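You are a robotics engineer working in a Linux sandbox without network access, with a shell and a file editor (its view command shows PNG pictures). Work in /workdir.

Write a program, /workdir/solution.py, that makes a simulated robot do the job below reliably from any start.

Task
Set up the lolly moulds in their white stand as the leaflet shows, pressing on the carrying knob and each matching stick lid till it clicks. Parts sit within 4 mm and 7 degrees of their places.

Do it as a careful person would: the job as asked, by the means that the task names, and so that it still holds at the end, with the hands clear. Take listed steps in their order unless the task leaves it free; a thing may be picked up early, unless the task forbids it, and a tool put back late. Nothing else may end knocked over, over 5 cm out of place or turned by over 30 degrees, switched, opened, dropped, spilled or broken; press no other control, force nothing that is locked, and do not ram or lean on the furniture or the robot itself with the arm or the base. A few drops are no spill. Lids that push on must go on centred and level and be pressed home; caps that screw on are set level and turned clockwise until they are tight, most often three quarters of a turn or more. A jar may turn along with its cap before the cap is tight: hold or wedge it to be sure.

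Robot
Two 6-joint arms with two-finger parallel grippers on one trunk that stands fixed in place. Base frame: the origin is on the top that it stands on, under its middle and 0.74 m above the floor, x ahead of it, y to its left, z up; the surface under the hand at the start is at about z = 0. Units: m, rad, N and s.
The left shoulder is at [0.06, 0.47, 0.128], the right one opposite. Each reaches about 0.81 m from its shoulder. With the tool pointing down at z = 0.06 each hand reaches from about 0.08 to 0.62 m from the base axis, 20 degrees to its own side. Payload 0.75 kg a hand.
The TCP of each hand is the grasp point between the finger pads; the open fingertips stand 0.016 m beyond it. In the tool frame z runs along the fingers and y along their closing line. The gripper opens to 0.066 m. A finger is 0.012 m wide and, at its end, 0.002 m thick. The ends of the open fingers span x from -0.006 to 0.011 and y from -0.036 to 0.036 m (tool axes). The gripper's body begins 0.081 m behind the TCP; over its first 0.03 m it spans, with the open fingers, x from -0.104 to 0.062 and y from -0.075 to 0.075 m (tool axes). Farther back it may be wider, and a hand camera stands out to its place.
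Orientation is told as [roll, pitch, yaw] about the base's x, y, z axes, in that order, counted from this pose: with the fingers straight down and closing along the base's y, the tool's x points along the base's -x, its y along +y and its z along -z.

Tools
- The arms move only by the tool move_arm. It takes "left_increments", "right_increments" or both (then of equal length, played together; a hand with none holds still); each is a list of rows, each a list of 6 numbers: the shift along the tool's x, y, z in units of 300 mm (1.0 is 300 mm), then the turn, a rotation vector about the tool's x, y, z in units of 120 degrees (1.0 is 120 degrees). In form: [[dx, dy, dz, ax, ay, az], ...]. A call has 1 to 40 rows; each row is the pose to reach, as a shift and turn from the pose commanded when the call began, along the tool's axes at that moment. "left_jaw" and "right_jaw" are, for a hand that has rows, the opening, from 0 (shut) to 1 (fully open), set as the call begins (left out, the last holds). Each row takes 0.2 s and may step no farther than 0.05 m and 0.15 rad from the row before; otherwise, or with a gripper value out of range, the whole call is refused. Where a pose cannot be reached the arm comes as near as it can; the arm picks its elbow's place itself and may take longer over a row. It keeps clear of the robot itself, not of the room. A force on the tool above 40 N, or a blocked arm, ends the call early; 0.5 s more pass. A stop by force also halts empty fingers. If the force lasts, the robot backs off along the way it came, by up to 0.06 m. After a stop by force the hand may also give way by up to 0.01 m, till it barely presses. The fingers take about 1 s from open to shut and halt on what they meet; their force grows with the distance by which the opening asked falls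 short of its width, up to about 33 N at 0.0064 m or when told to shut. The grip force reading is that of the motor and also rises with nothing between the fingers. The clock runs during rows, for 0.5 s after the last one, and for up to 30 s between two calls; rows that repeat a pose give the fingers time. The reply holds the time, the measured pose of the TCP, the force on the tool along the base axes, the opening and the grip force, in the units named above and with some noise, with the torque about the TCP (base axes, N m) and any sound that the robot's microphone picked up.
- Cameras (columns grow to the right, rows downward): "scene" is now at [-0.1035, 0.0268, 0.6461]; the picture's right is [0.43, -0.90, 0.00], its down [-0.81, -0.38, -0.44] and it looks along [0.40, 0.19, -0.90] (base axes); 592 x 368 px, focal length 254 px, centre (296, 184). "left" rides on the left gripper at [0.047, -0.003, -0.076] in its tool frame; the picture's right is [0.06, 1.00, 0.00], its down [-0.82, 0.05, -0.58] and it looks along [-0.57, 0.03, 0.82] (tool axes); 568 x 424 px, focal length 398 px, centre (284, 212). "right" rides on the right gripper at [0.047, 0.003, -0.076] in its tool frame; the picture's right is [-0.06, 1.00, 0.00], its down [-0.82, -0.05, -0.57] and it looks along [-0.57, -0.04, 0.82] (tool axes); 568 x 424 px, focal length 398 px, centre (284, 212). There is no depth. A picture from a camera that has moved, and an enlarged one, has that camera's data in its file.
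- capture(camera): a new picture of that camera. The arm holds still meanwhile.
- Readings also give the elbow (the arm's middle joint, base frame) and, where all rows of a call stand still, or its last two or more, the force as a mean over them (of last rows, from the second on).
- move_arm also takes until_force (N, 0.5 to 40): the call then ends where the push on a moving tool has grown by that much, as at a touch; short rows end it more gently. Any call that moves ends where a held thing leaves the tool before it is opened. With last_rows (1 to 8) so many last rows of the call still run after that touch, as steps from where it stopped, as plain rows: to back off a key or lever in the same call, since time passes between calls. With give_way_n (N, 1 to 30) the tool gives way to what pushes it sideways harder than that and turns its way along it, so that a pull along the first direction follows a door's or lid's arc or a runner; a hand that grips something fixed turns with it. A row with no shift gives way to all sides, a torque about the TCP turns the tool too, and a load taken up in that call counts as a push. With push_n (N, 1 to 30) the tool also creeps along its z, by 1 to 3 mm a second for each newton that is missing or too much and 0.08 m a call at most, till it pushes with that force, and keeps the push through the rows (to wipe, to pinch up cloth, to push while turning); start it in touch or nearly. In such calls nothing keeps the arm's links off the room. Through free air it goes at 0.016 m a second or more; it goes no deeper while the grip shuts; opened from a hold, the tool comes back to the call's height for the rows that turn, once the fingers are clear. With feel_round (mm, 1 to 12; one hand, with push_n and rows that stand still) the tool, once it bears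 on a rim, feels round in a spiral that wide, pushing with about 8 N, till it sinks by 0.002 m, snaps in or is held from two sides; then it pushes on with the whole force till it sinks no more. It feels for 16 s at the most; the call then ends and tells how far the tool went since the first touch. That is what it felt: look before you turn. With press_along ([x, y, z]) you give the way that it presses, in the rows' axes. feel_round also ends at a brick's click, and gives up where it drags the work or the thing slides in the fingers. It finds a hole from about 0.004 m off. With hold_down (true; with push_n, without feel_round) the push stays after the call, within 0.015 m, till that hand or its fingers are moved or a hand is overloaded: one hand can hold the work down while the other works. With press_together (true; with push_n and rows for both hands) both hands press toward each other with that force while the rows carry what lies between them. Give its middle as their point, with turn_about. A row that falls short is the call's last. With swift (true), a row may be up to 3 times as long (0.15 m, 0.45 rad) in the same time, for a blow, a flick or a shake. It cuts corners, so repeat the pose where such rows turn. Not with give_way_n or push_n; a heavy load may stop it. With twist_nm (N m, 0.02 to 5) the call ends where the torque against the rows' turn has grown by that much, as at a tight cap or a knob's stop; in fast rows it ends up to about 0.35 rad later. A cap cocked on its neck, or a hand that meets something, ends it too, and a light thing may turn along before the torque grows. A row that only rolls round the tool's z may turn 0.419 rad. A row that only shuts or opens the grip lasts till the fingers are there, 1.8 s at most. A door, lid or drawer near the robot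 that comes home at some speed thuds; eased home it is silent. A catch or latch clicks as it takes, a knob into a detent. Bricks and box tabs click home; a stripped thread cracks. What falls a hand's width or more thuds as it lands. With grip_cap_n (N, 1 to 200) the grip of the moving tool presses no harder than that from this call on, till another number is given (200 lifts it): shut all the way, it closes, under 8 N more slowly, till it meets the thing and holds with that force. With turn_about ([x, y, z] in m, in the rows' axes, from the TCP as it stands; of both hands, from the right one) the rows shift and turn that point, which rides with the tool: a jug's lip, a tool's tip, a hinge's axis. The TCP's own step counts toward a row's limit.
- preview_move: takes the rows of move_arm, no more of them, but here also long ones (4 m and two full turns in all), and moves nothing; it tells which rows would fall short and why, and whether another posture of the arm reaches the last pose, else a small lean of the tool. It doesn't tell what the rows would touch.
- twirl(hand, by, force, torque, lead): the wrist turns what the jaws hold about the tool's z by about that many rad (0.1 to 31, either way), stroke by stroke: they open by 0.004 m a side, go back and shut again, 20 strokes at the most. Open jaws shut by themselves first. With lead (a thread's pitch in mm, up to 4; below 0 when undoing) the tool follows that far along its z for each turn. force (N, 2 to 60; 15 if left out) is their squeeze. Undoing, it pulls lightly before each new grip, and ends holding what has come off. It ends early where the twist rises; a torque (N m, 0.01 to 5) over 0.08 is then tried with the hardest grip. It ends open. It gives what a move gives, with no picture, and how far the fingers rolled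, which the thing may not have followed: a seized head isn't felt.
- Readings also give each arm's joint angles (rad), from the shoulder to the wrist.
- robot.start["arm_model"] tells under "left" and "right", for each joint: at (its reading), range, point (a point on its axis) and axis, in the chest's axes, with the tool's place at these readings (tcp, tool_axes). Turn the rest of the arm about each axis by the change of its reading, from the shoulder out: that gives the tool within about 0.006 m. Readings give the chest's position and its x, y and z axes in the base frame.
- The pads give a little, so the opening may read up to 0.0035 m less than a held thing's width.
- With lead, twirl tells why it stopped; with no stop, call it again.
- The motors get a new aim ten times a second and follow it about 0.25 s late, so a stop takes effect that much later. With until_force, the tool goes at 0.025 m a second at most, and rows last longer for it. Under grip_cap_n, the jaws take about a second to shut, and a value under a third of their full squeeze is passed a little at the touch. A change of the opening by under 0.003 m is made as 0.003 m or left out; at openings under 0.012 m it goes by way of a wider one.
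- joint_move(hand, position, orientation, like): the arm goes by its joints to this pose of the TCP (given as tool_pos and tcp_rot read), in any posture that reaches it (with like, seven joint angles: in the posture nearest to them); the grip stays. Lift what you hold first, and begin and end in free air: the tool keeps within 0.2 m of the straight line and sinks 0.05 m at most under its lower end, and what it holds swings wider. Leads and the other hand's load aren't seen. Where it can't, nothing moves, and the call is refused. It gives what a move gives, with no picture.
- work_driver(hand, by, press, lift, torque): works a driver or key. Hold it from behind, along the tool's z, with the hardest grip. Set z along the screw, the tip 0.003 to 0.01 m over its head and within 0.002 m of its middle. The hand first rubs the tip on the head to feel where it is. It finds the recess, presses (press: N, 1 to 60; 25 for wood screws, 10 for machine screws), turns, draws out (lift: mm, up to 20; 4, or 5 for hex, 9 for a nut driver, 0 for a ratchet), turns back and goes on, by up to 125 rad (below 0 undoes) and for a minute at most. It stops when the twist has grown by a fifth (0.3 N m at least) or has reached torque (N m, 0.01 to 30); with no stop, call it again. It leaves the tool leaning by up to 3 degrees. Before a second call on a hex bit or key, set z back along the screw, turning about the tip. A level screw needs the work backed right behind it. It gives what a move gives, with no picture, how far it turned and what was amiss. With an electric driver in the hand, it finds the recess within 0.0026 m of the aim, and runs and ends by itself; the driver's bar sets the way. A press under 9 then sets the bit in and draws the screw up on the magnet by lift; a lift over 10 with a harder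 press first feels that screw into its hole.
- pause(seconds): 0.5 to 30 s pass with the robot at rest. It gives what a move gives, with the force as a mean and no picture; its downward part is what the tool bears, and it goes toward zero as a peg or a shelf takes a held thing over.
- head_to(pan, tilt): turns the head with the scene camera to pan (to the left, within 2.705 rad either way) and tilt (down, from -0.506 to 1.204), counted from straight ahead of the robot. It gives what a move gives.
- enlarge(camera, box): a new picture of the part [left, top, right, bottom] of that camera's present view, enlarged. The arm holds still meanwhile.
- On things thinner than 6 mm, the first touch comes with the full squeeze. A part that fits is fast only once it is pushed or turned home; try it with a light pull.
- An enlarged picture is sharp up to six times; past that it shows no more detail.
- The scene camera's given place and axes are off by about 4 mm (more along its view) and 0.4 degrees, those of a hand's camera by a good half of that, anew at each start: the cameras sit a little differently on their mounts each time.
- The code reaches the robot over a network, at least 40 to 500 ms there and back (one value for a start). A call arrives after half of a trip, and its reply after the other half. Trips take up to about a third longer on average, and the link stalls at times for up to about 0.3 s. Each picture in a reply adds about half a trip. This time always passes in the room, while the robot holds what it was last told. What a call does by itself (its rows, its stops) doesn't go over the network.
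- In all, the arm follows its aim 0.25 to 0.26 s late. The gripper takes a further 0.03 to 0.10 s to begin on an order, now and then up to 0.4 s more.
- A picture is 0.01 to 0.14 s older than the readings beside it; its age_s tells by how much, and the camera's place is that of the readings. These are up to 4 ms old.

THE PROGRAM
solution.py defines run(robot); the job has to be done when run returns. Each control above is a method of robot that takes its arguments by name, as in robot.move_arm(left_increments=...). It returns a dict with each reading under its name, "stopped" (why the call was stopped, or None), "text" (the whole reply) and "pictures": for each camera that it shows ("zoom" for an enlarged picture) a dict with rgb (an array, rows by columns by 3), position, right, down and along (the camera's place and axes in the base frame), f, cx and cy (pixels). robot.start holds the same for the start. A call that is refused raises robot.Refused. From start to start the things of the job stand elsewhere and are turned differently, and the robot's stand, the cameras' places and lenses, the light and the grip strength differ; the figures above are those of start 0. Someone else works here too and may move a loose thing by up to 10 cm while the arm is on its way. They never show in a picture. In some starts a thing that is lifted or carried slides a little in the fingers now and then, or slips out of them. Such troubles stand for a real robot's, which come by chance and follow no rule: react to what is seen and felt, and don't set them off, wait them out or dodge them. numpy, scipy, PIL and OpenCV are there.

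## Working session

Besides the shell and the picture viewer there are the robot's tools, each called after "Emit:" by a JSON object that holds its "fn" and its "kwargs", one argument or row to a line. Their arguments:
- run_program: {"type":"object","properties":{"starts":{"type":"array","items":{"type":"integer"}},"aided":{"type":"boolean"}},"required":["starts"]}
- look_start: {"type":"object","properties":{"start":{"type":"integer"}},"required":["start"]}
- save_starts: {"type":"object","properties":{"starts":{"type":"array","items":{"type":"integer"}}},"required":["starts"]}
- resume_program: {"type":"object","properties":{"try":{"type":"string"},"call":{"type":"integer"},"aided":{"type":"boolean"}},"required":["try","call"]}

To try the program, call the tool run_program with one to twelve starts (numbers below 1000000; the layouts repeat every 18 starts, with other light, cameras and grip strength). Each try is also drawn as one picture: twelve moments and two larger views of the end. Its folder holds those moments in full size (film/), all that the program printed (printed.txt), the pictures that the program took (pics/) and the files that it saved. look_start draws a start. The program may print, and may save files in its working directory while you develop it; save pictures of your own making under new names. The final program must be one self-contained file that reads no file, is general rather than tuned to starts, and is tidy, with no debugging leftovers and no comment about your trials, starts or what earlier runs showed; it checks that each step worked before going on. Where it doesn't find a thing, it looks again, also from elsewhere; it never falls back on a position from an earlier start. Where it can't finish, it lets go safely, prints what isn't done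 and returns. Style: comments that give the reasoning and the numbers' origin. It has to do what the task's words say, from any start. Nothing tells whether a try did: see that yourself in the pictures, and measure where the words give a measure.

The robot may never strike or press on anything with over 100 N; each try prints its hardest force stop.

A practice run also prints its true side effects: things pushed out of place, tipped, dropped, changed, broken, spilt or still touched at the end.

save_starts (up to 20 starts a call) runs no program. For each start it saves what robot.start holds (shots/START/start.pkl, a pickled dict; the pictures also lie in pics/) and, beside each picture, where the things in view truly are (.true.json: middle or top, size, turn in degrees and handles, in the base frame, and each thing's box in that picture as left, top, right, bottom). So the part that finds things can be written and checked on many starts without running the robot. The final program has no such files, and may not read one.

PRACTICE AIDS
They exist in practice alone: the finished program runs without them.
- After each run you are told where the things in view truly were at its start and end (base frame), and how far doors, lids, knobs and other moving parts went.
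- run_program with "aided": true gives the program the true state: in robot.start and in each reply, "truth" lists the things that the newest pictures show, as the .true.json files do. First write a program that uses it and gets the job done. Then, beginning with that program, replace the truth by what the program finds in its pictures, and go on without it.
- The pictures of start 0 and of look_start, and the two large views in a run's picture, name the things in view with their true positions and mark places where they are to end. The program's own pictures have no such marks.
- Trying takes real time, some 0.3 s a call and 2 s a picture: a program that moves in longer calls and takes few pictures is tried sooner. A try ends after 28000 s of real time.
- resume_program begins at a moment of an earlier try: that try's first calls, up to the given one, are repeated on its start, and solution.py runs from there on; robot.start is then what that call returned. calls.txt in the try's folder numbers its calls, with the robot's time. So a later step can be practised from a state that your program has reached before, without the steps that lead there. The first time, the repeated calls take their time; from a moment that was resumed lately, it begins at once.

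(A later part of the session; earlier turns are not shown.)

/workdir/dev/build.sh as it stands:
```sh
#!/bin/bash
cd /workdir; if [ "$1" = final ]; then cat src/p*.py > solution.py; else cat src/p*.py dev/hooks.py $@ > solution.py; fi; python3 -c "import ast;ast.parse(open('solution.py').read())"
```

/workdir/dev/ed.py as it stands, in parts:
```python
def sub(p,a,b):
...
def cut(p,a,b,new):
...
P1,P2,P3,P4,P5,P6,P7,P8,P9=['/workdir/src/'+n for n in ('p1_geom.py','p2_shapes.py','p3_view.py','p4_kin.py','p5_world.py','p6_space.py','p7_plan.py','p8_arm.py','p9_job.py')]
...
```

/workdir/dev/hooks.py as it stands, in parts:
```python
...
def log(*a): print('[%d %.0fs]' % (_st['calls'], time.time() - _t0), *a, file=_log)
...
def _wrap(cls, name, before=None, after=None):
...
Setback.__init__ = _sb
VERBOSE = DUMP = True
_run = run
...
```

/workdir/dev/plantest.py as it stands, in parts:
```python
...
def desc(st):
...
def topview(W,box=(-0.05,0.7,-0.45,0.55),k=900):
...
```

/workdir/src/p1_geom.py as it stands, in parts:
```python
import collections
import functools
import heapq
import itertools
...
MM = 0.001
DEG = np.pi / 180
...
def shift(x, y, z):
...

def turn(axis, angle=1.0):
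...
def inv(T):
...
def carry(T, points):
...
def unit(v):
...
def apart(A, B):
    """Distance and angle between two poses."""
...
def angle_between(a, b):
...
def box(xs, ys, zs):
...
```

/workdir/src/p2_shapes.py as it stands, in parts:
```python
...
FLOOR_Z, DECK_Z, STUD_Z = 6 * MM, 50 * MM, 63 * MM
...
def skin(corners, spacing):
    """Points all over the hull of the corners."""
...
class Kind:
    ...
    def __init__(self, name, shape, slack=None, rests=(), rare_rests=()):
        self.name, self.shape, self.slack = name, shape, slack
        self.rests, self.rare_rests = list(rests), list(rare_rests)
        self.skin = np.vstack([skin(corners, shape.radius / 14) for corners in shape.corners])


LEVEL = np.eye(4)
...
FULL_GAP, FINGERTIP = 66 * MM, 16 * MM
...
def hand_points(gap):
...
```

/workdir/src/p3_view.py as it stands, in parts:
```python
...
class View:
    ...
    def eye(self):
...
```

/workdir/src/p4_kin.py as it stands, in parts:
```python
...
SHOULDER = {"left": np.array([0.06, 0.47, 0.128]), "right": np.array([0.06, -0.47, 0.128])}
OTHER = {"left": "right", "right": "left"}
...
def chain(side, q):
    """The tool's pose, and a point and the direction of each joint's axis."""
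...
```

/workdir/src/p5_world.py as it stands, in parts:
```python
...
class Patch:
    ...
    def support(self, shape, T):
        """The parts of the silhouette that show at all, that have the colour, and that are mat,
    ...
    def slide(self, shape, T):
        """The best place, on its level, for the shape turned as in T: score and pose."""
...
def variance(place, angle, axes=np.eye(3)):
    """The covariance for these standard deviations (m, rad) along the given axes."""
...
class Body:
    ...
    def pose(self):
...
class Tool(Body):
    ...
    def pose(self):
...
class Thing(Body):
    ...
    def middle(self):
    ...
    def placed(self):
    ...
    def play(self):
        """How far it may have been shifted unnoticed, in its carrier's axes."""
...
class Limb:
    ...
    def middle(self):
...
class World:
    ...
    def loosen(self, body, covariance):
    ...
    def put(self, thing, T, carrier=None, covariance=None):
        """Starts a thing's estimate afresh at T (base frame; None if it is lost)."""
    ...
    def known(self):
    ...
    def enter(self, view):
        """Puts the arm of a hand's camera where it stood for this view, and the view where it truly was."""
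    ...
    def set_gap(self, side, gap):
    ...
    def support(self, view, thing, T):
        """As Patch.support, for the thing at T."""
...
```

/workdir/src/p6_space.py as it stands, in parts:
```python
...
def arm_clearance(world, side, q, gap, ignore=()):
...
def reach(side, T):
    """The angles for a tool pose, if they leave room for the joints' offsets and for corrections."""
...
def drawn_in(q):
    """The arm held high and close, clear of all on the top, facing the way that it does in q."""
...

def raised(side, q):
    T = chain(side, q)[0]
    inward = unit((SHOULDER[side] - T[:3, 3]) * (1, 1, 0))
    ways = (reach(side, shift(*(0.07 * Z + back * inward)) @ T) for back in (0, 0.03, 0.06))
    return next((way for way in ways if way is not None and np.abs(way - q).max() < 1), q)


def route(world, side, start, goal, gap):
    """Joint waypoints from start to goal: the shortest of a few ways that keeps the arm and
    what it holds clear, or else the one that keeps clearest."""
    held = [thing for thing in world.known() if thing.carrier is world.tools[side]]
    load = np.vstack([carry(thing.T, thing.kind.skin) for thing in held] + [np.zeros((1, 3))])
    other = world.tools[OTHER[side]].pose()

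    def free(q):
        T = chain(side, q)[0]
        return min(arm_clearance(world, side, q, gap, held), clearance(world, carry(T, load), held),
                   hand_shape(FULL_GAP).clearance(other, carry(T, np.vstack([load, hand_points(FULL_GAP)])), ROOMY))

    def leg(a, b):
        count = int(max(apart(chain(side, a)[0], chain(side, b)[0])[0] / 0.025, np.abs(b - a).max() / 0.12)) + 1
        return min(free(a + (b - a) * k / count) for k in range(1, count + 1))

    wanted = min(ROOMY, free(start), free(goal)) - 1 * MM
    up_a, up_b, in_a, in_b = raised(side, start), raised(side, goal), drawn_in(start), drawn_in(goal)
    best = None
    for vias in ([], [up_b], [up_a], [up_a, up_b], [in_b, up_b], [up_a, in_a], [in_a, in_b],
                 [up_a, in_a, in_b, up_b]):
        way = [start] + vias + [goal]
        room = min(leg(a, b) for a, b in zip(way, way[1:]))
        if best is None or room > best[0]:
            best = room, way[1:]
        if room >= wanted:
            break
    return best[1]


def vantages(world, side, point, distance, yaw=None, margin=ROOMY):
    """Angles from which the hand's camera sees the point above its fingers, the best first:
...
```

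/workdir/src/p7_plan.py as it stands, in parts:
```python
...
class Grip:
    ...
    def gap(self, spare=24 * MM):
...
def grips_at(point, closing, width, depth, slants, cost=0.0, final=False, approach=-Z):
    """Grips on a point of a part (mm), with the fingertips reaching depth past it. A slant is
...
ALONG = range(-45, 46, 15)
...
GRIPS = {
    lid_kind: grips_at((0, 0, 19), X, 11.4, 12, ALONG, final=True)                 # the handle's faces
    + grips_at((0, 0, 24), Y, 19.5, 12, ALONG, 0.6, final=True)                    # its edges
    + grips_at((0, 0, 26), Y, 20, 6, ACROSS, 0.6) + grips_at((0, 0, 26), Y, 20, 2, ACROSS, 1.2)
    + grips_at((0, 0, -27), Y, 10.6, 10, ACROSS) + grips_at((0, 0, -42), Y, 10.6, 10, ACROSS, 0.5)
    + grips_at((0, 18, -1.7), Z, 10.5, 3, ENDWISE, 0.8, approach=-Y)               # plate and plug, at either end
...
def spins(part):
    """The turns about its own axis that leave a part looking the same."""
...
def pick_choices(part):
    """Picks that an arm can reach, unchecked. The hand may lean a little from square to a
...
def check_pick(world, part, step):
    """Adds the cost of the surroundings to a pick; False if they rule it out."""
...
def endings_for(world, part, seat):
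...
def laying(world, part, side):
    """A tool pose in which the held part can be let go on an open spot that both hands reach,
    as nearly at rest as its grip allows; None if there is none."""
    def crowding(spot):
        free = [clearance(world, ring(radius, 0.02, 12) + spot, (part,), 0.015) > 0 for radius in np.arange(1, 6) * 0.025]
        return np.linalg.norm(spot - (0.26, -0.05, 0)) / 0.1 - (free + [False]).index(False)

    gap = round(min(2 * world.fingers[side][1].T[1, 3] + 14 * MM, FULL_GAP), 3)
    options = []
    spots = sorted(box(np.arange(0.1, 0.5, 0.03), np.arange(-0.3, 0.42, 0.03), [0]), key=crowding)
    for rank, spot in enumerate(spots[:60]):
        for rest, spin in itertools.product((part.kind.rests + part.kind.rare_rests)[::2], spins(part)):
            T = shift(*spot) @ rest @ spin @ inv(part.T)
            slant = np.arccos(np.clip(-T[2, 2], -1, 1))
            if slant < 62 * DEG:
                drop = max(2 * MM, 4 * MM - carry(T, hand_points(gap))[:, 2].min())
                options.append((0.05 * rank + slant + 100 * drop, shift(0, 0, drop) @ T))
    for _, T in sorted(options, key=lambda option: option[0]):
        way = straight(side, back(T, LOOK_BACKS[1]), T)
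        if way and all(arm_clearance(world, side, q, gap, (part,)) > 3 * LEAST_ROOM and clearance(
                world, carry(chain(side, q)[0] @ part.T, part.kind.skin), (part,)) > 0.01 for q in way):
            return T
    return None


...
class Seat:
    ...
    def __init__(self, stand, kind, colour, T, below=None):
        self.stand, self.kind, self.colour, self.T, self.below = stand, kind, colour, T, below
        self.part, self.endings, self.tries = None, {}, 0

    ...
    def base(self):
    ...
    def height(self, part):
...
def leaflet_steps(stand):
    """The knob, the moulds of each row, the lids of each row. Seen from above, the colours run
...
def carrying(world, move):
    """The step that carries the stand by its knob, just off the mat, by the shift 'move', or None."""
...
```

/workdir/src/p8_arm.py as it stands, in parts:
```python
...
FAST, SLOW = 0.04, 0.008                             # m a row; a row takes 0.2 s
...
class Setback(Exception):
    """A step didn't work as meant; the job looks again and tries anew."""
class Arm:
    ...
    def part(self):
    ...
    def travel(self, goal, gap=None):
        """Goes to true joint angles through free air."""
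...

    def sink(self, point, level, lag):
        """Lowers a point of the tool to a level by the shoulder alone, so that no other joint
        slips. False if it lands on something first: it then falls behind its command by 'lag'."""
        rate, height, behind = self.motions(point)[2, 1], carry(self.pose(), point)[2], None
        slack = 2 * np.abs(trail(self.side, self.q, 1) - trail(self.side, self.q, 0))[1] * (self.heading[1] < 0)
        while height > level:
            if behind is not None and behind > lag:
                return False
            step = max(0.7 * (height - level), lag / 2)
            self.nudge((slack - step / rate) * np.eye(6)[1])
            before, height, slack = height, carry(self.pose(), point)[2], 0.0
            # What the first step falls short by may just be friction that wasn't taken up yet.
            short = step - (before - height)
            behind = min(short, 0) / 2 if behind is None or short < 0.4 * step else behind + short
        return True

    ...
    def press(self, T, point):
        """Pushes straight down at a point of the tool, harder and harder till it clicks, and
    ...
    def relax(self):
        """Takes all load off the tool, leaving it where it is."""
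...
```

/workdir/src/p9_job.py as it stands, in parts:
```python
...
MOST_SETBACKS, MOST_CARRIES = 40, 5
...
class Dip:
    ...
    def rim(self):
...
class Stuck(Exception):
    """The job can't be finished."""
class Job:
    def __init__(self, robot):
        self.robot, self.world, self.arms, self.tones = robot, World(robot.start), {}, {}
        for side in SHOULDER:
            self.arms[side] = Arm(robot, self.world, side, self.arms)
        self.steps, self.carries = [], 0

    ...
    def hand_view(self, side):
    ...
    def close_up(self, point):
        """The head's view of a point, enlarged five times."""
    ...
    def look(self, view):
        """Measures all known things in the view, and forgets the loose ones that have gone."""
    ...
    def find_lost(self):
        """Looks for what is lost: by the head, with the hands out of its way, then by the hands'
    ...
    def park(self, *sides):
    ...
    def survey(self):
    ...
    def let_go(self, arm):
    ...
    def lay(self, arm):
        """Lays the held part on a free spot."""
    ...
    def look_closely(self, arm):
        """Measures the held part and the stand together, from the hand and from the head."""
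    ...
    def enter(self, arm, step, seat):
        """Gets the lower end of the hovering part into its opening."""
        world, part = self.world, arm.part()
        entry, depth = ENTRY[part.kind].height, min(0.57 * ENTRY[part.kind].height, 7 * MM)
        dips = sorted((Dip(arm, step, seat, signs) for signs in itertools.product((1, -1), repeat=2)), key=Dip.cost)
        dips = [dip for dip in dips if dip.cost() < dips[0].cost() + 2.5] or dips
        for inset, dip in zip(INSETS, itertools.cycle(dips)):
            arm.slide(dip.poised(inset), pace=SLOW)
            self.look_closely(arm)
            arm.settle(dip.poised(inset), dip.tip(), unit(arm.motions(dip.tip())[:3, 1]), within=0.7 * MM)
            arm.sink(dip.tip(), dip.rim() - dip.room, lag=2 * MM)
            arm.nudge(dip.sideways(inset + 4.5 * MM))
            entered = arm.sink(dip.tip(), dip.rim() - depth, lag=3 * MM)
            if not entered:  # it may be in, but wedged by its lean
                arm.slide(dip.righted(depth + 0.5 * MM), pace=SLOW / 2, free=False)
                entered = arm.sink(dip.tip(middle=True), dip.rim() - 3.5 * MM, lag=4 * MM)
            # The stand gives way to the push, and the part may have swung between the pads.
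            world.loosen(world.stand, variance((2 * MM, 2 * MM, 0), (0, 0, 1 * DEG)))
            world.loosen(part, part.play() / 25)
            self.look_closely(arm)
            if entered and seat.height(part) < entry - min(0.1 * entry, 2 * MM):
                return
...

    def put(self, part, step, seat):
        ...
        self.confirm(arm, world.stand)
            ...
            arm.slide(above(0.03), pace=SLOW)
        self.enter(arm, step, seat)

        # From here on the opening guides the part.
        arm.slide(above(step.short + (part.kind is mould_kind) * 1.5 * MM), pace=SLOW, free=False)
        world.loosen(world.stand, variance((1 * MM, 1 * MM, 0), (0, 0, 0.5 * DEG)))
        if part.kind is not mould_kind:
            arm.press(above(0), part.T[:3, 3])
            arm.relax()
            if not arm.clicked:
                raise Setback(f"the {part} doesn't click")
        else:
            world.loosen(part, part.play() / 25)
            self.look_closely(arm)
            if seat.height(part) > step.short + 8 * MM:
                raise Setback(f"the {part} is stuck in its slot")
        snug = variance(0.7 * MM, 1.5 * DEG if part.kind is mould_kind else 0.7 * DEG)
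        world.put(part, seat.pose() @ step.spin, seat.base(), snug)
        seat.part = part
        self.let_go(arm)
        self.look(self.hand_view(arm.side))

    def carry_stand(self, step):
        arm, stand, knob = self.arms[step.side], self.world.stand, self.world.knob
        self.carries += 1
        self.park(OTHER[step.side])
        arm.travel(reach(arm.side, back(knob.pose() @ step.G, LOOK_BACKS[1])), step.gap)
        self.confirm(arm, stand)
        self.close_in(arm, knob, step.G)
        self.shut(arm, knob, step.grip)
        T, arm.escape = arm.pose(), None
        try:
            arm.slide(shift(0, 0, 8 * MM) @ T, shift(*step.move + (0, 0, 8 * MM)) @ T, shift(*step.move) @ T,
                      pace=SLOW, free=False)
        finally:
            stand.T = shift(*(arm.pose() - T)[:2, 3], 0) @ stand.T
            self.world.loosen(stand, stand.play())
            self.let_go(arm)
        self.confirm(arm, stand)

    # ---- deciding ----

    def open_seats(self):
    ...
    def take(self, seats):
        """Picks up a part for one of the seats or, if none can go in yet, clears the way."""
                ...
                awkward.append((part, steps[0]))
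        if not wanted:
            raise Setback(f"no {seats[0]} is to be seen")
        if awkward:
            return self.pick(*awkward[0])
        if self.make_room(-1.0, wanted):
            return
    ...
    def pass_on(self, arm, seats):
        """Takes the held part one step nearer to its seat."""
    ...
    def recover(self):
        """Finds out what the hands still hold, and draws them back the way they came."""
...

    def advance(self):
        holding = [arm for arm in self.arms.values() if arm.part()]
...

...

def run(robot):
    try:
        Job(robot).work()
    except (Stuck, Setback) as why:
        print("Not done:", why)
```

```bash
cd /workdir && cat > tmp/e40.py <<'EOF'
import sys; sys.path[:0]=['dev']
from ed import *
cut(P6, 'def raised(side, q):', 'def route(', '''def raised(side, q, height=0.07):
    """The tool straight above its place in q or, if that is out of reach, swung up by the shoulder."""
    T = chain(side, q)[0]
    above = reach(side, shift(0, 0, height) @ T)
    if above is not None and np.abs(above - q).max() < 1:
        return above
    return q - np.eye(6)[1] * height / np.linalg.norm((T[:3, 3] - SHOULDER[side])[:2])


''')
sub(P6, '''    up_a, up_b, in_a, in_b = raised(side, start), raised(side, goal), drawn_in(start), drawn_in(goal)
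    best = None
    for vias in ([], [up_b], [up_a], [up_a, up_b], [in_b, up_b], [up_a, in_a], [in_a, in_b],
                 [up_a, in_a, in_b, up_b]):
''', '''    (up_a, top_a, in_a), (up_b, top_b, in_b) = ((raised(side, q), raised(side, q, 0.15), drawn_in(q))
                                                for q in (start, goal))
    best = None
    for vias in ([], [up_b], [up_a], [up_a, up_b], [top_a, top_b], [in_b, up_b], [up_a, in_a], [in_a, in_b],
                 [up_a, in_a, in_b, up_b], [top_a, in_a, in_b, top_b]):
''')
sub(P7, "grips_at((0, 0, 24), Y, 19.5, 12, ALONG, 0.6, final=True)                    # its edges", "grips_at((0, 0, 24), Y, 19.5, 12, ALONG, 1.1, final=True)                    # its edges")
cut(P7, '''    gap = round(min(2 * world.fingers[side][1].T[1, 3] + 14 * MM, FULL_GAP), 3)
    options = []''', '''    for _, T in sorted(options''', '''    gap = round(min(2 * world.fingers[side][1].T[1, 3] + 14 * MM, FULL_GAP), 3)
    held, ways = carry(part.T, part.kind.skin), []
    for rest, spin in itertools.product(part.kind.rests_on_mat[::2], spins(part)):
        T = rest @ spin @ inv(part.T)
        slant = angle_between(T[:3, 2], -Z)
        short = max(0, slant - 55 * DEG)  # the hand can't lie flatter, so the part tips the rest of the way
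        T = turn(unit(np.cross(Z, T[:3, 2])), short) @ T
        lowest = carry(T, held)[:, 2].min()
        drop = max(2 * MM, 4 * MM + lowest - carry(T, hand_points(gap))[:, 2].min())
        if short < 60 * DEG:
            ways.append((slant + 2 * short + 100 * drop, shift(0, 0, drop - lowest) @ T))
    spots = sorted(box(np.arange(0.1, 0.5, 0.03), np.arange(-0.3, 0.42, 0.03), [0]), key=crowding)
    options = [(0.05 * rank + cost, shift(*spot) @ T) for rank, spot in enumerate(spots[:60]) for cost, T in ways]
''')
sub(P2, '''        self.skin = np.vstack([skin(corners, shape.radius / 14) for corners in shape.corners])
''', '''        self.skin = np.vstack([skin(corners, shape.radius / 14) for corners in shape.corners])
        self.rests_on_mat = [T for T in self.rests + self.rare_rests if carry(T, self.skin)[:, 2].min() < 3 * MM]
''')
sub(P8, '''    def sink(self, point, level, lag):
        """Lowers a point of the tool to a level by the shoulder alone, so that no other joint
        slips. False if it lands on something first: it then falls behind its command by 'lag'."""
''', '''    def sink(self, point, rim, depth, lag):
        """Lowers a point of the tool to a depth under a rim by the shoulder alone, so that no other
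        joint slips. False if it lands on the rim: it then falls behind its command by 'lag'."""
        level = rim - depth
''')
sub(P8, "behind is not None and behind > lag:", "behind is not None and behind > lag + max(0, height - rim):")
sub(P9, "dip.rim() - dip.room, lag", "dip.rim(), dip.room, lag")
sub(P9, "dip.rim() - depth, lag", "dip.rim(), depth, lag")
sub(P9, "dip.rim() - 3.5 * MM, lag", "dip.rim(), 3.5 * MM, lag")

cut(P9, '''        self.enter(arm, step, seat)

        # From here on''', '    def carry_stand(', '''        try:
            self.enter(arm, step, seat)
            # From here on the opening guides the part.
            arm.slide(above(step.short + (part.kind is mould_kind) * 1.5 * MM), pace=SLOW, free=False)
            world.loosen(world.stand, variance((1 * MM, 1 * MM, 0), (0, 0, 0.5 * DEG)))
            if part.kind is not mould_kind:
                arm.press(above(0), part.T[:3, 3])
        except Setback:
            if not arm.clicked:  # a part that has clicked is home, whatever came after
                raise
        if part.kind is not mould_kind:
            arm.relax()
            if not arm.clicked:
                raise Setback(f"the {part} doesn't click")
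        else:
            world.loosen(part, part.play() / 25)
            self.look_closely(arm)
            if seat.height(part) > step.short + 15 * MM:
                raise Setback(f"the {part} is stuck in its slot")
        snug = variance(0.7 * MM, 1.5 * DEG if part.kind is mould_kind else 0.7 * DEG)
        world.put(part, seat.pose() @ step.spin, seat.base(), snug)
        seat.part = part
        self.let_go(arm)
        if part not in self.look(self.hand_view(arm.side)):
            self.inspect([seat])

    def inspect(self, seats):
        """Looks at filled seats, from more sides as long as a part isn't made out there, and
        books a seat as open again if no view shows its part and two show that it is missing."""
        world, doubts = self.world, {seat: 0 for seat in seats}

        def views():
            self.park()
            yield self.close_up(carry(world.stand.pose(), DECK_Z * Z))
            for yaw, side in itertools.product((0, 1.5, -1.5), self.arms):
                q = next(vantages(world, side, next(iter(doubts)).part.middle(), 0.22, yaw), None)
                if q is not None:
                    self.park(OTHER[side])
                    self.arms[side].travel(q)
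                    yield self.hand_view(side)

        for view in views():
            fits = self.look(view)
            if not world.stand.placed():
                raise Setback("the stand has gone")
            for seat in list(doubts):
                shown, own, _, _ = world.support(view, seat.part, seat.part.pose())
                doubts[seat] += shown > 0.25 and own < 0.35 * shown
                if seat.part in fits:
                    del doubts[seat]
            if not doubts:
                return
        for seat in doubts:
            if doubts[seat] > 1 and not any(thing.carrier is seat.part for thing in world.things):
                world.put(seat.part, None)
                seat.part = None

''')
sub(P9, '''            stand.T = shift(*(arm.pose() - T)[:2, 3], 0) @ stand.T
''', '''            moved = (arm.pose() - T)[:3, 3] * (1, 1, 0)
            stand.T, self.carried = shift(*moved) @ stand.T, self.carried + moved
''')
sub(P9, "self.steps, self.carries = [], 0", "self.steps, self.carries, self.carried = [], 0, np.zeros(3)")
sub(P9, '''        if not wanted:
            raise Setback(f"no {seats[0]} is to be seen")
''', '''        if not wanted:
            seats[0].searches += 1
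            raise (Setback if seats[0].searches < 3 else Stuck)(f"no {seats[0]} is to be seen")
''')
sub(P7, "self.part, self.endings, self.tries = None, {}, 0", "self.part, self.endings, self.tries, self.searches = None, {}, 0, 0")
cut(P9, '    def advance(self):', 'def run(robot):', '''    def put_stand_back(self):
        """Undoes as much of the carrying as a hand can in one go; True if there was any to undo."""
        if np.linalg.norm(self.carried) > 0.025 and self.carries < 2 * MOST_CARRIES:
            for share in (1.0, 0.8, 0.6, 0.4):
                if step := carrying(self.world, -share * self.carried):
                    self.carry_stand(step)
                    return True
        return False

    def advance(self):
        """Takes the next step. True when all is done and has been seen to be."""
        holding = [arm for arm in self.arms.values() if arm.part()]
        if not holding or not self.world.stand.placed():
            self.find_lost()
        if not self.world.stand.placed():
            raise Setback("the stand isn't to be seen")
        self.steps = self.steps or leaflet_steps(self.world.stand)
        seats = next(filter(None, ([seat for seat in seats if seat.part is None] for seats in self.steps)), [])
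        if holding:
            self.pass_on(holding[0], seats)
        elif seats:
            self.take(seats)
        elif not self.put_stand_back():
            self.inspect(sum(self.steps, []))
            self.park()
            return not self.open_seats()
        return False

    def work(self):
        self.survey()
        setbacks, upset, done = 0, False, False
        while not done:
            try:
                if upset:
                    self.recover()
                upset = False
                done = self.advance()
            except Setback as why:
                setbacks, upset = setbacks + 1, True
                if setbacks > MOST_SETBACKS:
                    raise Stuck(why) from why

    def give_up(self, why):
        """Puts down what the hands hold, takes them clear and tells what is left."""
        for arm in self.arms.values():
            with contextlib.suppress(Setback, Stuck):
                self.recover()
                if arm.part():
                    self.lay(arm)
            with contextlib.suppress(Setback):
                if not arm.part() and self.world.relief.walls:
                    self.park(arm.side)
        left = ", ".join(map(str, self.open_seats())) if self.steps else "all parts"
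        print(f"Not finished, because {why}. Not in place: {left or 'no part'}.")


''')
cut(P9, 'def run(robot):', '        print("Not done:", why)', '''def run(robot):
    job = Job(robot)
    try:
        job.work()
        print("The knob, the six moulds and their lids are in place.")
    except (Stuck, Setback) as why:
''')
sub(P9, '        print("Not done:", why)', '        job.give_up(why)')
sub(P1, 'import collections\n', 'import collections\nimport contextlib\n')
sub(H, "VERBOSE = DUMP = True", '''_wrap(Job, 'inspect', lambda job, seats: _st['calls'], lambda job, r, c, seats: log('INSPECT', len(seats), 'calls', _st['calls'] - c, 'open', [str(s) for s in seats if s.part is None],
      'worst', max([(round(1000 * apart(s.part.pose(), s.pose())[0], 1), str(s)) for s in seats if s.part] or [0])))
VERBOSE = DUMP = True''')
sub(P6, "    return best[1]\n\n\ndef vantages", "    return best[1]\n\n\ndef vantages")
EOF
cat dev/ed.py; python3 tmp/e40.py; cat dev/summ.py; sed -n 1,60p dev/plantest.py
```

```text
def sub(p,a,b):
    s=open(p).read(); assert s.count(a)>=1,(p,a); open(p,'w').write(s.replace(a,b))
def cut(p,a,b,new):
    s=open(p).read(); i=s.index(a); j=s.index(b,i) if b else len(s); open(p,'w').write(s[:i]+new+s[j:])
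P1,P2,P3,P4,P5,P6,P7,P8,P9=['/workdir/src/'+n for n in ('p1_geom.py','p2_shapes.py','p3_view.py','p4_kin.py','p5_world.py','p6_space.py','p7_plan.py','p8_arm.py','p9_job.py')]
H='/workdir/dev/hooks.py'
import sys,re
for run in sys.argv[1:]:
    out=[];cur=''
    for l in open(f'/workdir/runs/{run}/log.txt'):
        m=re.match(r'\[(\d+) \d+s\] +(.*)',l)
        if not m:
            out.append('\n'+l.rstrip()); continue
        n,t=m.groups()
        if re.match(r'(teal|pink|yellow|white) \w+ (pi|ta|pu)',t):
            w=t.split()
            if w[2].startswith('pi'): out.append(f'\n{n} {w[0][0]}{w[1][0].upper()}')
            out.append(' '+w[2][:3]+(w[4] if w[2].startswith('pu') and int(w[4][1:])>5 else ''))
        elif t.startswith('DIP'): out.append(' .' if 'True' in t else ' ,')
        elif t.startswith('SINK'): out.append('S' if 'True' in t else 's')
        elif t.startswith('RIGHT'): out.append('R' if 'True' in t else 'r')
        elif t.startswith('ENTERED'): out.append(' in')
        elif 'CLICK' in t: out.append(' click%.0f'%float(re.search(r'F \[[^\]]*?(-?[\d.]+) *\]',t).group(1)))
        elif t.startswith('SETBACK'): out.append(f' !{n}:'+t[12:].strip()+'!')
        elif t.startswith('regain') and 'True' in t: out.append(f' regain{n}'+re.sub(r' +',' ',t[t.index('True')+4:]).strip())
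        elif t.startswith(('CARRY','LAY','CHECK')): out.append(f'\n{n} '+re.sub(r' +',' ',t).strip())
        elif t.startswith('search'): out.append(f' search{n}'+re.sub(r"[ ']|array|\.",'',t[6:]).strip())
        elif 'LOST' in t: out.append(f' lost{n}:'+','.join(re.findall(r'(\w+ \w+) LOST',t)))
        elif t.startswith('reply') and not t.startswith('reply None'): out.append(f' STOP{n}:'+t[6:70])
        elif t.startswith('reply') and 'snap' not in t: out.append(f' heard{n}:'+t[t.index('{'):][:60])
        elif t.startswith('survey') and '[]' not in t: out.append(t[:60])
    print('==',run,''.join(out)[:2600])
import sys,time; sys.path[:0]=['dev']
from lib import *
_start=pickle.load(open('/workdir/shots/0/start.pkl','rb'))
def world(s):
    D=pickle.load(open(f'tmp/w/{s}.pkl' if not isinstance(s,str) else s,'rb')); W=World(_start); S=D['world']; W.P=S['P'].astype(float); W.mounts=S['mounts']
    for b,(T,c) in zip(W.bodies,S['bodies']): b.T=T; b.carrier=None if c is None else W.bodies[c]
    for h,(r,o) in S['tools'].items(): W.tools[h].read=r; W.tools[h].offset=o
    W.relief.carved,W.relief.leaflets,W.relief.walls=D['carved'],D['leaflets'],D['walls']
    return W
def desc(st):
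    g=st.grip; G=g.G; p=carry(G,[0.002,0,0.006])*1000
    return f"{st.action[0:2]}{st.side[0].upper()}(z{p[2]:.0f} w{g.width*1000:.0f} a{angle_between(G[:3,2],-Z)/DEG:.0f} c{st.cost:.1f}"+(f" out{len(st.out)}" if st.action=='pick' and len(st.out)>1 else '')+(f" s{st.short*1000:.0f}" if st.action=='put' and st.short else '')+')'
def topview(W,box=(-0.05,0.7,-0.45,0.55),k=900):
    h,w=int((box[1]-box[0])*k),int((box[3]-box[2])*k); W.relief.build()
    x,y=np.meshgrid(box[1]-np.arange(h)/k,box[3]-np.arange(w)/k,indexing='ij'); c=W.relief.cell_of(np.dstack([x,y])); H=W.relief.heights[c[...,0],c[...,1],0]
    im=np.where(H<0,30,80+np.clip(H,0,.27)*500).astype(np.uint8); im=np.dstack([im]*3).copy()
    col=dict(white=(255,255,255),teal=(0,200,200),yellow=(240,220,0),pink=(255,120,160),wood=(200,130,50))
    for t in W.known():
        for cs in t.shape.corners:
            p=carry(t.pose(),cs); uv=np.c_[(box[3]-p[:,1])*k,(box[1]-p[:,0])*k].astype(np.int32); cv2.polylines(im,[cv2.convexHull(uv)],True,col[t.colour],1)
    return im
def best_plan(W,seat):
    loose=[t for t in W.known() if t.kind is seat.kind and t.colour==seat.colour and t.loose()]
    E=endings_for(W,loose[0],seat.pose())
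    if not any(E.values()): return None,loose
    ps=[(sum(x.cost for x in p),i,p,part) for i,part in enumerate(loose) if (p:=plan(W,part,seat.pose(),E))]
    return (min(ps) if ps else None),loose
if __name__=='__main__':
  for s in map(int,sys.argv[1:]):
    W=world(s); print('START',s); t00=time.time(); n=0; steps=leaflet_steps(W.stand); home=W.stand.pose()[:3,3].copy()
    for group in steps:
        for seat in group:
            t0=time.time(); todo=[x for g in steps for x in g if x.part is None]
            if W.knob.seated():
                for gain,move in better_places(W,todo)[:25]:
                    if gain>1.5 and (st:=carrying(W,move)): W.stand.T=shift(*move)@W.stand.T; print('   shift before',seat,move[:2],'gain %.1f'%gain,desc(st)); break
            best,loose=best_plan(W,seat)
            if best is None and W.knob.seated():
                for gain,move in better_places(W,todo,loose)[:25]:
                    if (st:=carrying(W,move)): W.stand.T=shift(*move)@W.stand.T; print('   forced shift',seat,move[:2],'gain %.1f'%gain); break
                best,loose=best_plan(W,seat)
            if best is None: print('  NONE',seat,'%.1fs'%(time.time()-t0),[t.middle()[:2] for t in loose]); part=loose[0]
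            else:
                c,_,p,part=best; n+=len(p)-2
                if c>(5 if seat.kind is mould_kind else 11) or p[-1].action=='lay': print('  ',part,'%.1fs'%(time.time()-t0),*map(desc,p))
            W.put(part,seat.pose(),seat.base()); seat.part=part
    print('  handovers',n,'%.0fs'%(time.time()-t00),'moved %.0f'%(1000*np.linalg.norm(W.stand.pose()[:3,3]-home)))
```

```bash
cd /workdir && dev/build.sh && cat > tmp/t_lay.py <<'EOF'
import sys,time; sys.path[:0]=['dev']
from plantest import *
W=world(0)
for part in (W.knob, W.things[3], W.things[9]):
  for gi in (0,6,7,len(GRIPS[part.kind])//2, -1):
    g=GRIPS[part.kind][gi]; old=part.T,part.carrier
    for side in ('left',):
        W.set_gap(side,g.width); part.T,part.carrier=inv(g.G),W.tools[side]
        t=time.time(); T=laying(W,part,side)
        if T is None: print(part,gi,None)
        else:
            P=T@part.T; print(part,gi,'%.1fs'%(time.time()-t),'slant %.0f'%(angle_between(T[:3,2],-Z)/DEG),'tilt %.0f'%(angle_between(P[:3,2],Z)/DEG),(carry(P,part.shape.middle)*1000).round(),'low %.0f'%(carry(P,part.kind.skin)[:,2].min()*1000))
    part.T,part.carrier=old
EOF
OMP_NUM_THREADS=1 python3 tmp/t_lay.py
```

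```text
white knob 0 0.3s slant 45 tilt 90 [ 100. -210.   16.] low 2
white knob 6 0.3s slant 0 tilt 0 [130. 240.  54.] low 2
white knob 7 0.3s slant 0 tilt 0 [130. 240.  54.] low 2
white knob 119 0.3s slant 0 tilt 90 [130. 240.  16.] low 2
white knob -1 0.3s slant 45 tilt 90 [ 100. -210.   16.] low 2
teal mould 0 0.3s slant 45 tilt 0 [ 100. -210.   45.] low 2
teal mould 6 0.3s slant 0 tilt 0 [130. 240.  45.] low 2
teal mould 7 0.3s slant 0 tilt 0 [130. 240.  45.] low 2
teal mould 84 0.3s slant 45 tilt 0 [ 100. -210.   45.] low 2
teal mould -1 0.3s slant 45 tilt 0 [ 100. -210.   45.] low 2
teal lid 0 0.3s slant 55 tilt 100 [  97. -217.   44.] low 16
teal lid 6 0.3s slant 55 tilt 55 [  94. -191.   30.] low 2
teal lid 7 0.3s slant 55 tilt 55 [  94. -191.   33.] low 2
teal lid 98 0.3s slant 33 tilt 102 [ 100. -180.   19.] low 2
teal lid -1 0.3s slant 3 tilt 102 [190. -90.  19.] low 2
```

Emit:
{"fn": "run_program", "kwargs": {
  "starts": [18,21,22,24]
}}

```text
start 18: the program ran to its end; ended at 1015 s after 829 calls; force stops 0; side effects: none; picture: runs/019_start18/film.png
truly, at the start (base frame, m): lolly stand middle [0.334, 0.222, 0.032], turned 6.0 degrees; pink lolly mould middle [0.338, 0.54, 0.043], turned -83.0 degrees; yellow lolly mould middle [0.323, 0.397, 0.043], turned 54.0 degrees; teal lolly mould middle [0.295, 0.339, 0.043], turned -85.0 degrees; teal lolly mould middle [0.465, 0.232, 0.043], turned -152.0 degrees; yellow lolly mould middle [0.212, 0.367, 0.043], turned -15.0 degrees; pink lolly mould middle [0.426, 0.44, 0.043], turned -177.0 degrees; pink stick lid middle [0.288, -0.14, 0.017], turned 86.0 degrees; yellow stick lid middle [0.418, -0.113, 0.017], turned -66.0 degrees; teal stick lid middle [0.157, 0.021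, 0.017], turned -58.0 degrees; teal stick lid middle [0.228, -0.061, 0.017], turned -132.0 degrees; yellow stick lid middle [0.327, 0.09, 0.015], turned -74.0 degrees; pink stick lid middle [0.191, 0.124, 0.017], turned -107.0 degrees; carrying knob middle [0.453, 0.098, 0.014], turned -172.0 degrees; press base middle [0.353, -0.5, 0.02], turned -90.0 degrees; guide post middle [0.413, -0.302, 0.099], turned -90.0 degrees
truly, at the end (base frame, m): lolly stand middle [0.349, 0.23, 0.032], turned 2.0 degrees; pink lolly mould middle [0.397, 0.275, 0.049], turned 2.0 degrees; yellow lolly mould middle [0.347, 0.272, 0.049], turned 3.0 degrees; teal lolly mould middle [0.297, 0.272, 0.049], turned -176.0 degrees; teal lolly mould middle [0.4, 0.189, 0.049], turned 2.0 degrees; yellow lolly mould middle [0.351, 0.187, 0.049], turned 3.0 degrees; pink lolly mould middle [0.301, 0.185, 0.049], turned 3.0 degrees; pink stick lid middle [0.301, 0.185, 0.085], turned 4.0 degrees; yellow stick lid middle [0.351, 0.187, 0.085], turned 4.0 degrees; teal stick lid middle [0.4, 0.189, 0.085], turned -178.0 degrees; teal stick lid middle [0.297, 0.272, 0.085], turned 4.0 degrees; yellow stick lid middle [0.347, 0.272, 0.085], turned 3.0 degrees; pink stick lid middle [0.397, 0.275, 0.085], turned 2.0 degrees; carrying knob middle [0.349, 0.23, 0.102], turned 157.0 degrees; guide post middle [0.413, -0.302, 0.099], turned -90.0 degrees; press base middle [0.353, -0.5, 0.02], turned -90.0 degrees
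The knob, the six moulds and their lids are in place.

start 21: the program ran to its end; ended at 55 s after 25 calls; force stops 0; side effects: none; picture: runs/019_start21/film.png
truly, at the start (base frame, m): lolly stand middle [0.284, -0.014, 0.032], turned -82.0 degrees; pink lolly mould middle [0.246, 0.22, 0.043], turned 75.0 degrees; yellow lolly mould middle [0.411, 0.056, 0.043], turned 5.0 degrees; teal lolly mould middle [0.127, -0.009, 0.043], turned 36.0 degrees; teal lolly mould middle [0.307, 0.408, 0.043], turned 57.0 degrees; yellow lolly mould middle [0.426, 0.213, 0.043], turned 45.0 degrees; pink lolly mould middle [0.06, 0.277, 0.043], turned 164.0 degrees; pink stick lid middle [0.112, -0.072, 0.017], turned 88.0 degrees; yellow stick lid middle [0.164, -0.153, 0.017], turned -104.0 degrees; teal stick lid middle [0.262, -0.143, 0.017], turned 145.0 degrees; teal stick lid middle [0.279, -0.284, 0.017], turned -79.0 degrees; yellow stick lid middle [0.375, -0.291, 0.017], turned -36.0 degrees; pink stick lid middle [0.103, -0.173, 0.017], turned -61.0 degrees; carrying knob middle [0.144, -0.268, 0.014], turned -158.0 degrees; drying holder middle [0.315, -0.201, 0.035], turned -82.0 degrees; lolly set leaflet middle [0.579, 0.034, 0.133], turned -89.0 degrees
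truly, at the end (base frame, m): lolly stand middle [0.284, -0.014, 0.032], turned -82.0 degrees; pink lolly mould middle [0.246, 0.22, 0.043], turned 75.0 degrees; yellow lolly mould middle [0.411, 0.056, 0.043], turned 5.0 degrees; teal lolly mould middle [0.127, -0.009, 0.043], turned 36.0 degrees; teal lolly mould middle [0.307, 0.408, 0.043], turned 57.0 degrees; yellow lolly mould middle [0.426, 0.213, 0.043], turned 45.0 degrees; pink lolly mould middle [0.06, 0.277, 0.043], turned 164.0 degrees; pink stick lid middle [0.112, -0.072, 0.017], turned 88.0 degrees; yellow stick lid middle [0.164, -0.153, 0.017], turned -104.0 degrees; teal stick lid middle [0.262, -0.143, 0.017], turned 145.0 degrees; teal stick lid middle [0.279, -0.284, 0.017], turned -79.0 degrees; yellow stick lid middle [0.375, -0.291, 0.017], turned -36.0 degrees; pink stick lid middle [0.103, -0.173, 0.017], turned -61.0 degrees; carrying knob middle [0.144, -0.268, 0.014], turned -158.0 degrees; guide post middle [0.363, -0.438, 0.099], turned -90.0 degrees; guide post middle [0.363, -0.502, 0.099], turned -90.0 degrees
Not finished, because the hands find no way to the white knob. Not in place: white knob, pink mould, yellow mould, teal mould, teal mould, yellow mould, pink mould, pink lid, yellow lid, teal lid, teal lid, yellow lid, pink lid.

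start 22: the program ran to its end; ended at 1076 s after 909 calls; force stops 1, the hardest at 40 N; side effects: none; picture: runs/019_start22/film.png
truly, at the start (base frame, m): lolly stand middle [0.353, 0.17, 0.032], turned -90.0 degrees; pink lolly mould middle [0.576, 0.46, 0.043], turned 113.0 degrees; yellow lolly mould middle [0.413, 0.314, 0.043], turned 80.0 degrees; teal lolly mould middle [0.228, 0.27, 0.043], turned -42.0 degrees; teal lolly mould middle [0.263, 0.375, 0.043], turned 161.0 degrees; yellow lolly mould middle [0.405, 0.452, 0.043], turned -107.0 degrees; pink lolly mould middle [0.227, 0.477, 0.043], turned -66.0 degrees; pink stick lid middle [0.212, -0.135, 0.017], turned -161.0 degrees; yellow stick lid middle [0.226, 0.123, 0.017], turned 122.0 degrees; teal stick lid middle [0.476, 0.178, 0.017], turned -75.0 degrees; teal stick lid middle [0.49, 0.066, 0.017], turned 52.0 degrees; yellow stick lid middle [0.153, -0.029, 0.017], turned -104.0 degrees; pink stick lid middle [0.571, -0.144, 0.017], turned -12.0 degrees; carrying knob middle [0.47, -0.195, 0.014], turned -138.0 degrees; guide post middle [0.413, -0.352, 0.099], turned -90.0 degrees; press base middle [0.353, -0.55, 0.02], turned -90.0 degrees
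truly, at the end (base frame, m): lolly stand middle [0.321, 0.181, 0.032], turned -90.0 degrees; pink lolly mould middle [0.278, 0.232, 0.049], turned 90.0 degrees; yellow lolly mould middle [0.365, 0.18, 0.049], turned 90.0 degrees; teal lolly mould middle [0.278, 0.13, 0.049], turned -89.0 degrees; teal lolly mould middle [0.364, 0.232, 0.049], turned 90.0 degrees; yellow lolly mould middle [0.277, 0.18, 0.049], turned -89.0 degrees; pink lolly mould middle [0.365, 0.131, 0.049], turned -89.0 degrees; pink stick lid middle [0.365, 0.131, 0.085], turned -90.0 degrees; yellow stick lid middle [0.277, 0.18, 0.085], turned 91.0 degrees; teal stick lid middle [0.364, 0.232, 0.085], turned 89.0 degrees; teal stick lid middle [0.278, 0.13, 0.085], turned -89.0 degrees; yellow stick lid middle [0.365, 0.18, 0.085], turned -89.0 degrees; pink stick lid middle [0.278, 0.232, 0.085], turned 91.0 degrees; carrying knob middle [0.321, 0.181, 0.102], turned 90.0 degrees; guide post middle [0.413, -0.352, 0.099], turned -90.0 degrees; guide post middle [0.413, -0.288, 0.099], turned -90.0 degrees
The knob, the six moulds and their lids are in place.

start 24: the program ran to its end; ended at 953 s after 732 calls; force stops 0; side effects: none; picture: runs/019_start24/film.png
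truly, at the start (base frame, m): lolly stand middle [0.352, 0.037, 0.032], turned -37.0 degrees; pink lolly mould middle [0.461, 0.306, 0.043], turned 113.0 degrees; yellow lolly mould middle [0.32, 0.326, 0.043], turned 87.0 degrees; teal lolly mould middle [0.179, 0.26, 0.043], turned -146.0 degrees; teal lolly mould middle [0.251, 0.271, 0.043], turned -98.0 degrees; yellow lolly mould middle [0.176, 0.097, 0.043], turned -153.0 degrees; pink lolly mould middle [0.288, 0.202, 0.043], turned -45.0 degrees; pink stick lid middle [0.201, -0.101, 0.017], turned 95.0 degrees; yellow stick lid middle [0.285, -0.299, 0.017], turned 150.0 degrees; teal stick lid middle [0.137, -0.152, 0.017], turned 98.0 degrees; teal stick lid middle [0.429, -0.271, 0.017], turned -9.0 degrees; yellow stick lid middle [0.216, -0.279, 0.017], turned 45.0 degrees; pink stick lid middle [0.33, -0.17, 0.064], turned 0.0 degrees; carrying knob middle [0.14, 0.0, 0.014], turned 8.0 degrees; drying holder middle [0.308, -0.17, 0.035], turned -90.0 degrees; lolly set leaflet middle [0.577, 0.02, 0.133], turned -90.0 degrees
truly, at the end (base frame, m): lolly stand middle [0.355, 0.035, 0.032], turned -38.0 degrees; pink lolly mould middle [0.422, 0.038, 0.049], turned 142.0 degrees; yellow lolly mould middle [0.381, 0.07, 0.049], turned -38.0 degrees; teal lolly mould middle [0.367, -0.03, 0.049], turned 141.0 degrees; teal lolly mould middle [0.343, 0.099, 0.049], turned -38.0 degrees; yellow lolly mould middle [0.328, 0.0, 0.049], turned -38.0 degrees; pink lolly mould middle [0.289, 0.033, 0.049], turned -38.0 degrees; pink stick lid middle [0.422, 0.038, 0.085], turned 142.0 degrees; yellow stick lid middle [0.381, 0.07, 0.085], turned -38.0 degrees; teal stick lid middle [0.343, 0.099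, 0.085], turned 142.0 degrees; teal stick lid middle [0.367, -0.03, 0.085], turned 141.0 degrees; yellow stick lid middle [0.328, 0.0, 0.085], turned 144.0 degrees; pink stick lid middle [0.289, 0.033, 0.085], turned 142.0 degrees; carrying knob middle [0.355, 0.035, 0.102], turned 155.0 degrees; guide post middle [0.363, -0.438, 0.099], turned -90.0 degrees; guide post middle [0.363, -0.502, 0.099], turned -90.0 degrees
The knob, the six moulds and their lids are in place.
```

```bash
cd /workdir && python3 dev/summ.py 019_start18 019_start21 019_start22 019_start24; grep -h INSPECT runs/019_*/log.txt; ls runs/019_start21 runs/019_start21/pics | head -40
```

```text
== 019_start18 
25 wK piL taR taL puL .S in click18
98 tM piL puL .S in
144 yM piL puL .sR in
186 pM piL puL .S in
228 pM piL puL .sR in
269 yM piL puL .sR in
313 tM piL puL .sR in
354 tL piR taL puL .S in click21
413 yL piR taL puL .S in click17
472 pL piR taL puL .S in click18
528 pL piR taL puL .sr ,sr ,sr .S in click19
648 tL piR taL puL ,sr .S in click21
738 yL piL
748 LAY yellow lid search756scene[(yellowlid,False)] search761scene[(yellowlid,([132,151,16]))]
761 yL piR !763:yellow lid has been moved!
767 yL piR taL puL .sR in click20
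== 019_start21 
== 019_start22 
25 wK piR taL puL .S in click15
79 pM piL puL ,S in
122 yM piL puL ,sR in regain160[ 0.8 -0.4 -4.3] [ 0.8 -1.6 -0.2] !160:yellow mould is stuck in its slot! puLa8 regain168[-35.9 5.2 -8.9] [ -3.3 -27.3 -2.3] ,sr regain194[-6.5 2.8 -8.3] [-2.5 -7.3 -0.5] ,S regain204[-1. -3.3 -1.3] [ 1.6 -1.1 1.6] in
214 tM piL puL .S in
252 tM piL puL ,S in
294 yM piL puL .S in
329 pM piL puL ,S in
372 pL piR taL puL .sR in click17
431 yL piR taL puL .S in click15
488 tL piL taR taL puL .sR in click14
562 tL piL taR puRa45 ,sr ,sr STOP653:stopped in row 3 (right hand): the force on the tool passed its  !653:right arm was stopped in row 3 (right hand): the force on the tool passed its limit at 40 N (the readings are from after the stop); the commanded pose is now the measured one!
656 LAY teal lid search664scene[(teallid,([124,-153,17]))]
664 tL piR taL puLa15 .S in click29
726 yL piL taR taL puLa15 .S in click17
801 pL piR taL puL ,sr .sr .sR in click14
== 019_start24 
25 wK piR taL puL .S in click23
81 tM piL
92 LAY teal mould search100scene[(tealmould,([102,245,42]))]
100 tM piR puRa46 .S in
138 yM piL puL .S in
181 pM piL puL .sR in
224 pM piL puLa13 ,sr ,S in
285 yM piL puL .sR in
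326 tM piL puL .sR in
372 tL piR taL puLa15 .S in click15
425 yL piR regain435[ 1.5 -1. 10.7] [-1.3 12.3 2. ] taL puL .S in click22
486 pL piR puRa15 .S in click20
525 pL piR !527:pink lid has been moved!
531 pL piR taL puLa31 .S in click18
585 yL piR regain596[ 3.4 0.6 12.6] [-1.6 14.3 -0.8] taL puL ,sr .S in click17
663 tL piR taL puL .sR in click23
[829 1072s] INSPECT 13 calls 2 open [] worst (np.float64(6.1), 'teal mould')
[722 879s] INSPECT 1 calls 2 open [] worst (np.float64(0.0), 'teal lid')
[909 1127s] INSPECT 13 calls 2 open [] worst (np.float64(2.6), 'teal mould')
[732 951s] INSPECT 13 calls 2 open [] worst (np.float64(1.8), 'pink mould')
runs/019_start21:
calls.txt
film
film.png
j0021.pkl
log.txt
o025_scene.jpg
pics
printed.txt
s025.pkl
solution.py
survey.pkl

runs/019_start21/pics:
000_left.json
000_left.png
000_right.json
000_right.png
000_scene.json
000_scene.png
005_zoom.json
005_zoom.png
006_zoom.json
006_zoom.png
007_zoom.json
007_zoom.png
008_zoom.json
008_zoom.png
010_left.json
010_left.png
013_left.json
013_left.png
016_left.json
016_left.png
020_right.json
020_right.png
022_right.json
022_right.png
025_right.json
025_right.png
```

```bash
cd /workdir && cat runs/019_start21/log.txt | tail -5; cat > tmp/t21.py <<'EOF'
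import sys,time; sys.path[:0]=['dev']
from plantest import *
ims=[]
for f in ('runs/019_start21/survey.pkl',3):
    W=world(f); ims.append(topview(W,(-0.05,0.55,-0.5,0.3),900))
    print([ (str(t),(t.middle()*1000).round().tolist()) for t in W.known()[:3]], W.knob.pose()[:3,2])
    seat=leaflet_steps(W.stand)[0][0]
    E=endings_for(W,W.knob,seat.pose()); print('endings',sum(1 for e in E.values() if e))
    ch=sorted(pick_choices(W.knob),key=lambda s:s.cost); print(len(ch))
    rooms=[(arm_clearance(W,s.side,reach(s.side,W.knob.pose()@s.G),s.grip.gap(14*MM),(W.knob,)),i) for i,s in enumerate(ch)]
    print([(round(r*1000,1),desc(ch[i])) for r,i in sorted(rooms)[::-1][:6]])
    print('ok',sum(check_pick(W,W.knob,s) for s in ch))
cv2.imwrite('tmp/a.png',np.hstack(ims)[:,:,::-1])
EOF
OMP_NUM_THREADS=1 python3 tmp/t21.py
```

```text
[19 25s]      mv r len 165 err [-0.2  0.2 -0.3] 0.3deg F [2.8 6.5 3.5]
[21 28s]      mv r len 333 err [-1.2 -0.4  2.2] 0.3deg F [-0.8 -0.3 -3.1]
[21 47s] survey: missing [] [-0.8 -0.3  0.4  0.5  0.7  2.5] [ 0.3 -0.7  0.9  0.4  1.   3.9] walls [np.float64(0.6650000000000003), np.float64(0.5550000000000002)]
[25 53s]    look scene 15 S 
[25 56s] end
[('white stand', [277.0, -15.0, 34.0]), ('wood holder', [307.0, -203.0, 35.0]), ('white knob', [135.0, -268.0, 15.0])] [-0.37  0.93  0.03]
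endings 26
712Traceback (most recent call last):
  File "/workdir/tmp/t21.py", line 11, in <module>
    print([(round(r*1000,1),desc(ch[i])) for r,i in sorted(rooms)[::-1][:6]])
                            ~~~~^^^^^^^
  File "/workdir/dev/plantest.py", line 12, in desc
    return f"{st.action[0:2]}{st.side[0].upper()}(z{p[2]:.0f} w{g.width*1000:.0f} a{angle_between(G[:3,2],-Z)/DEG:.0f} c{st.cost:.1f}"+(f" out{len(st.out)}" if st.action=='pick' and len(st.out)>1 else '')+(f" s{st.short*1000:.0f}" if st.action=='put' and st.short else '')+')'
                                                                                                                                                                                          ^^^^^^
AttributeError: 'Step' object has no attribute 'out'
```

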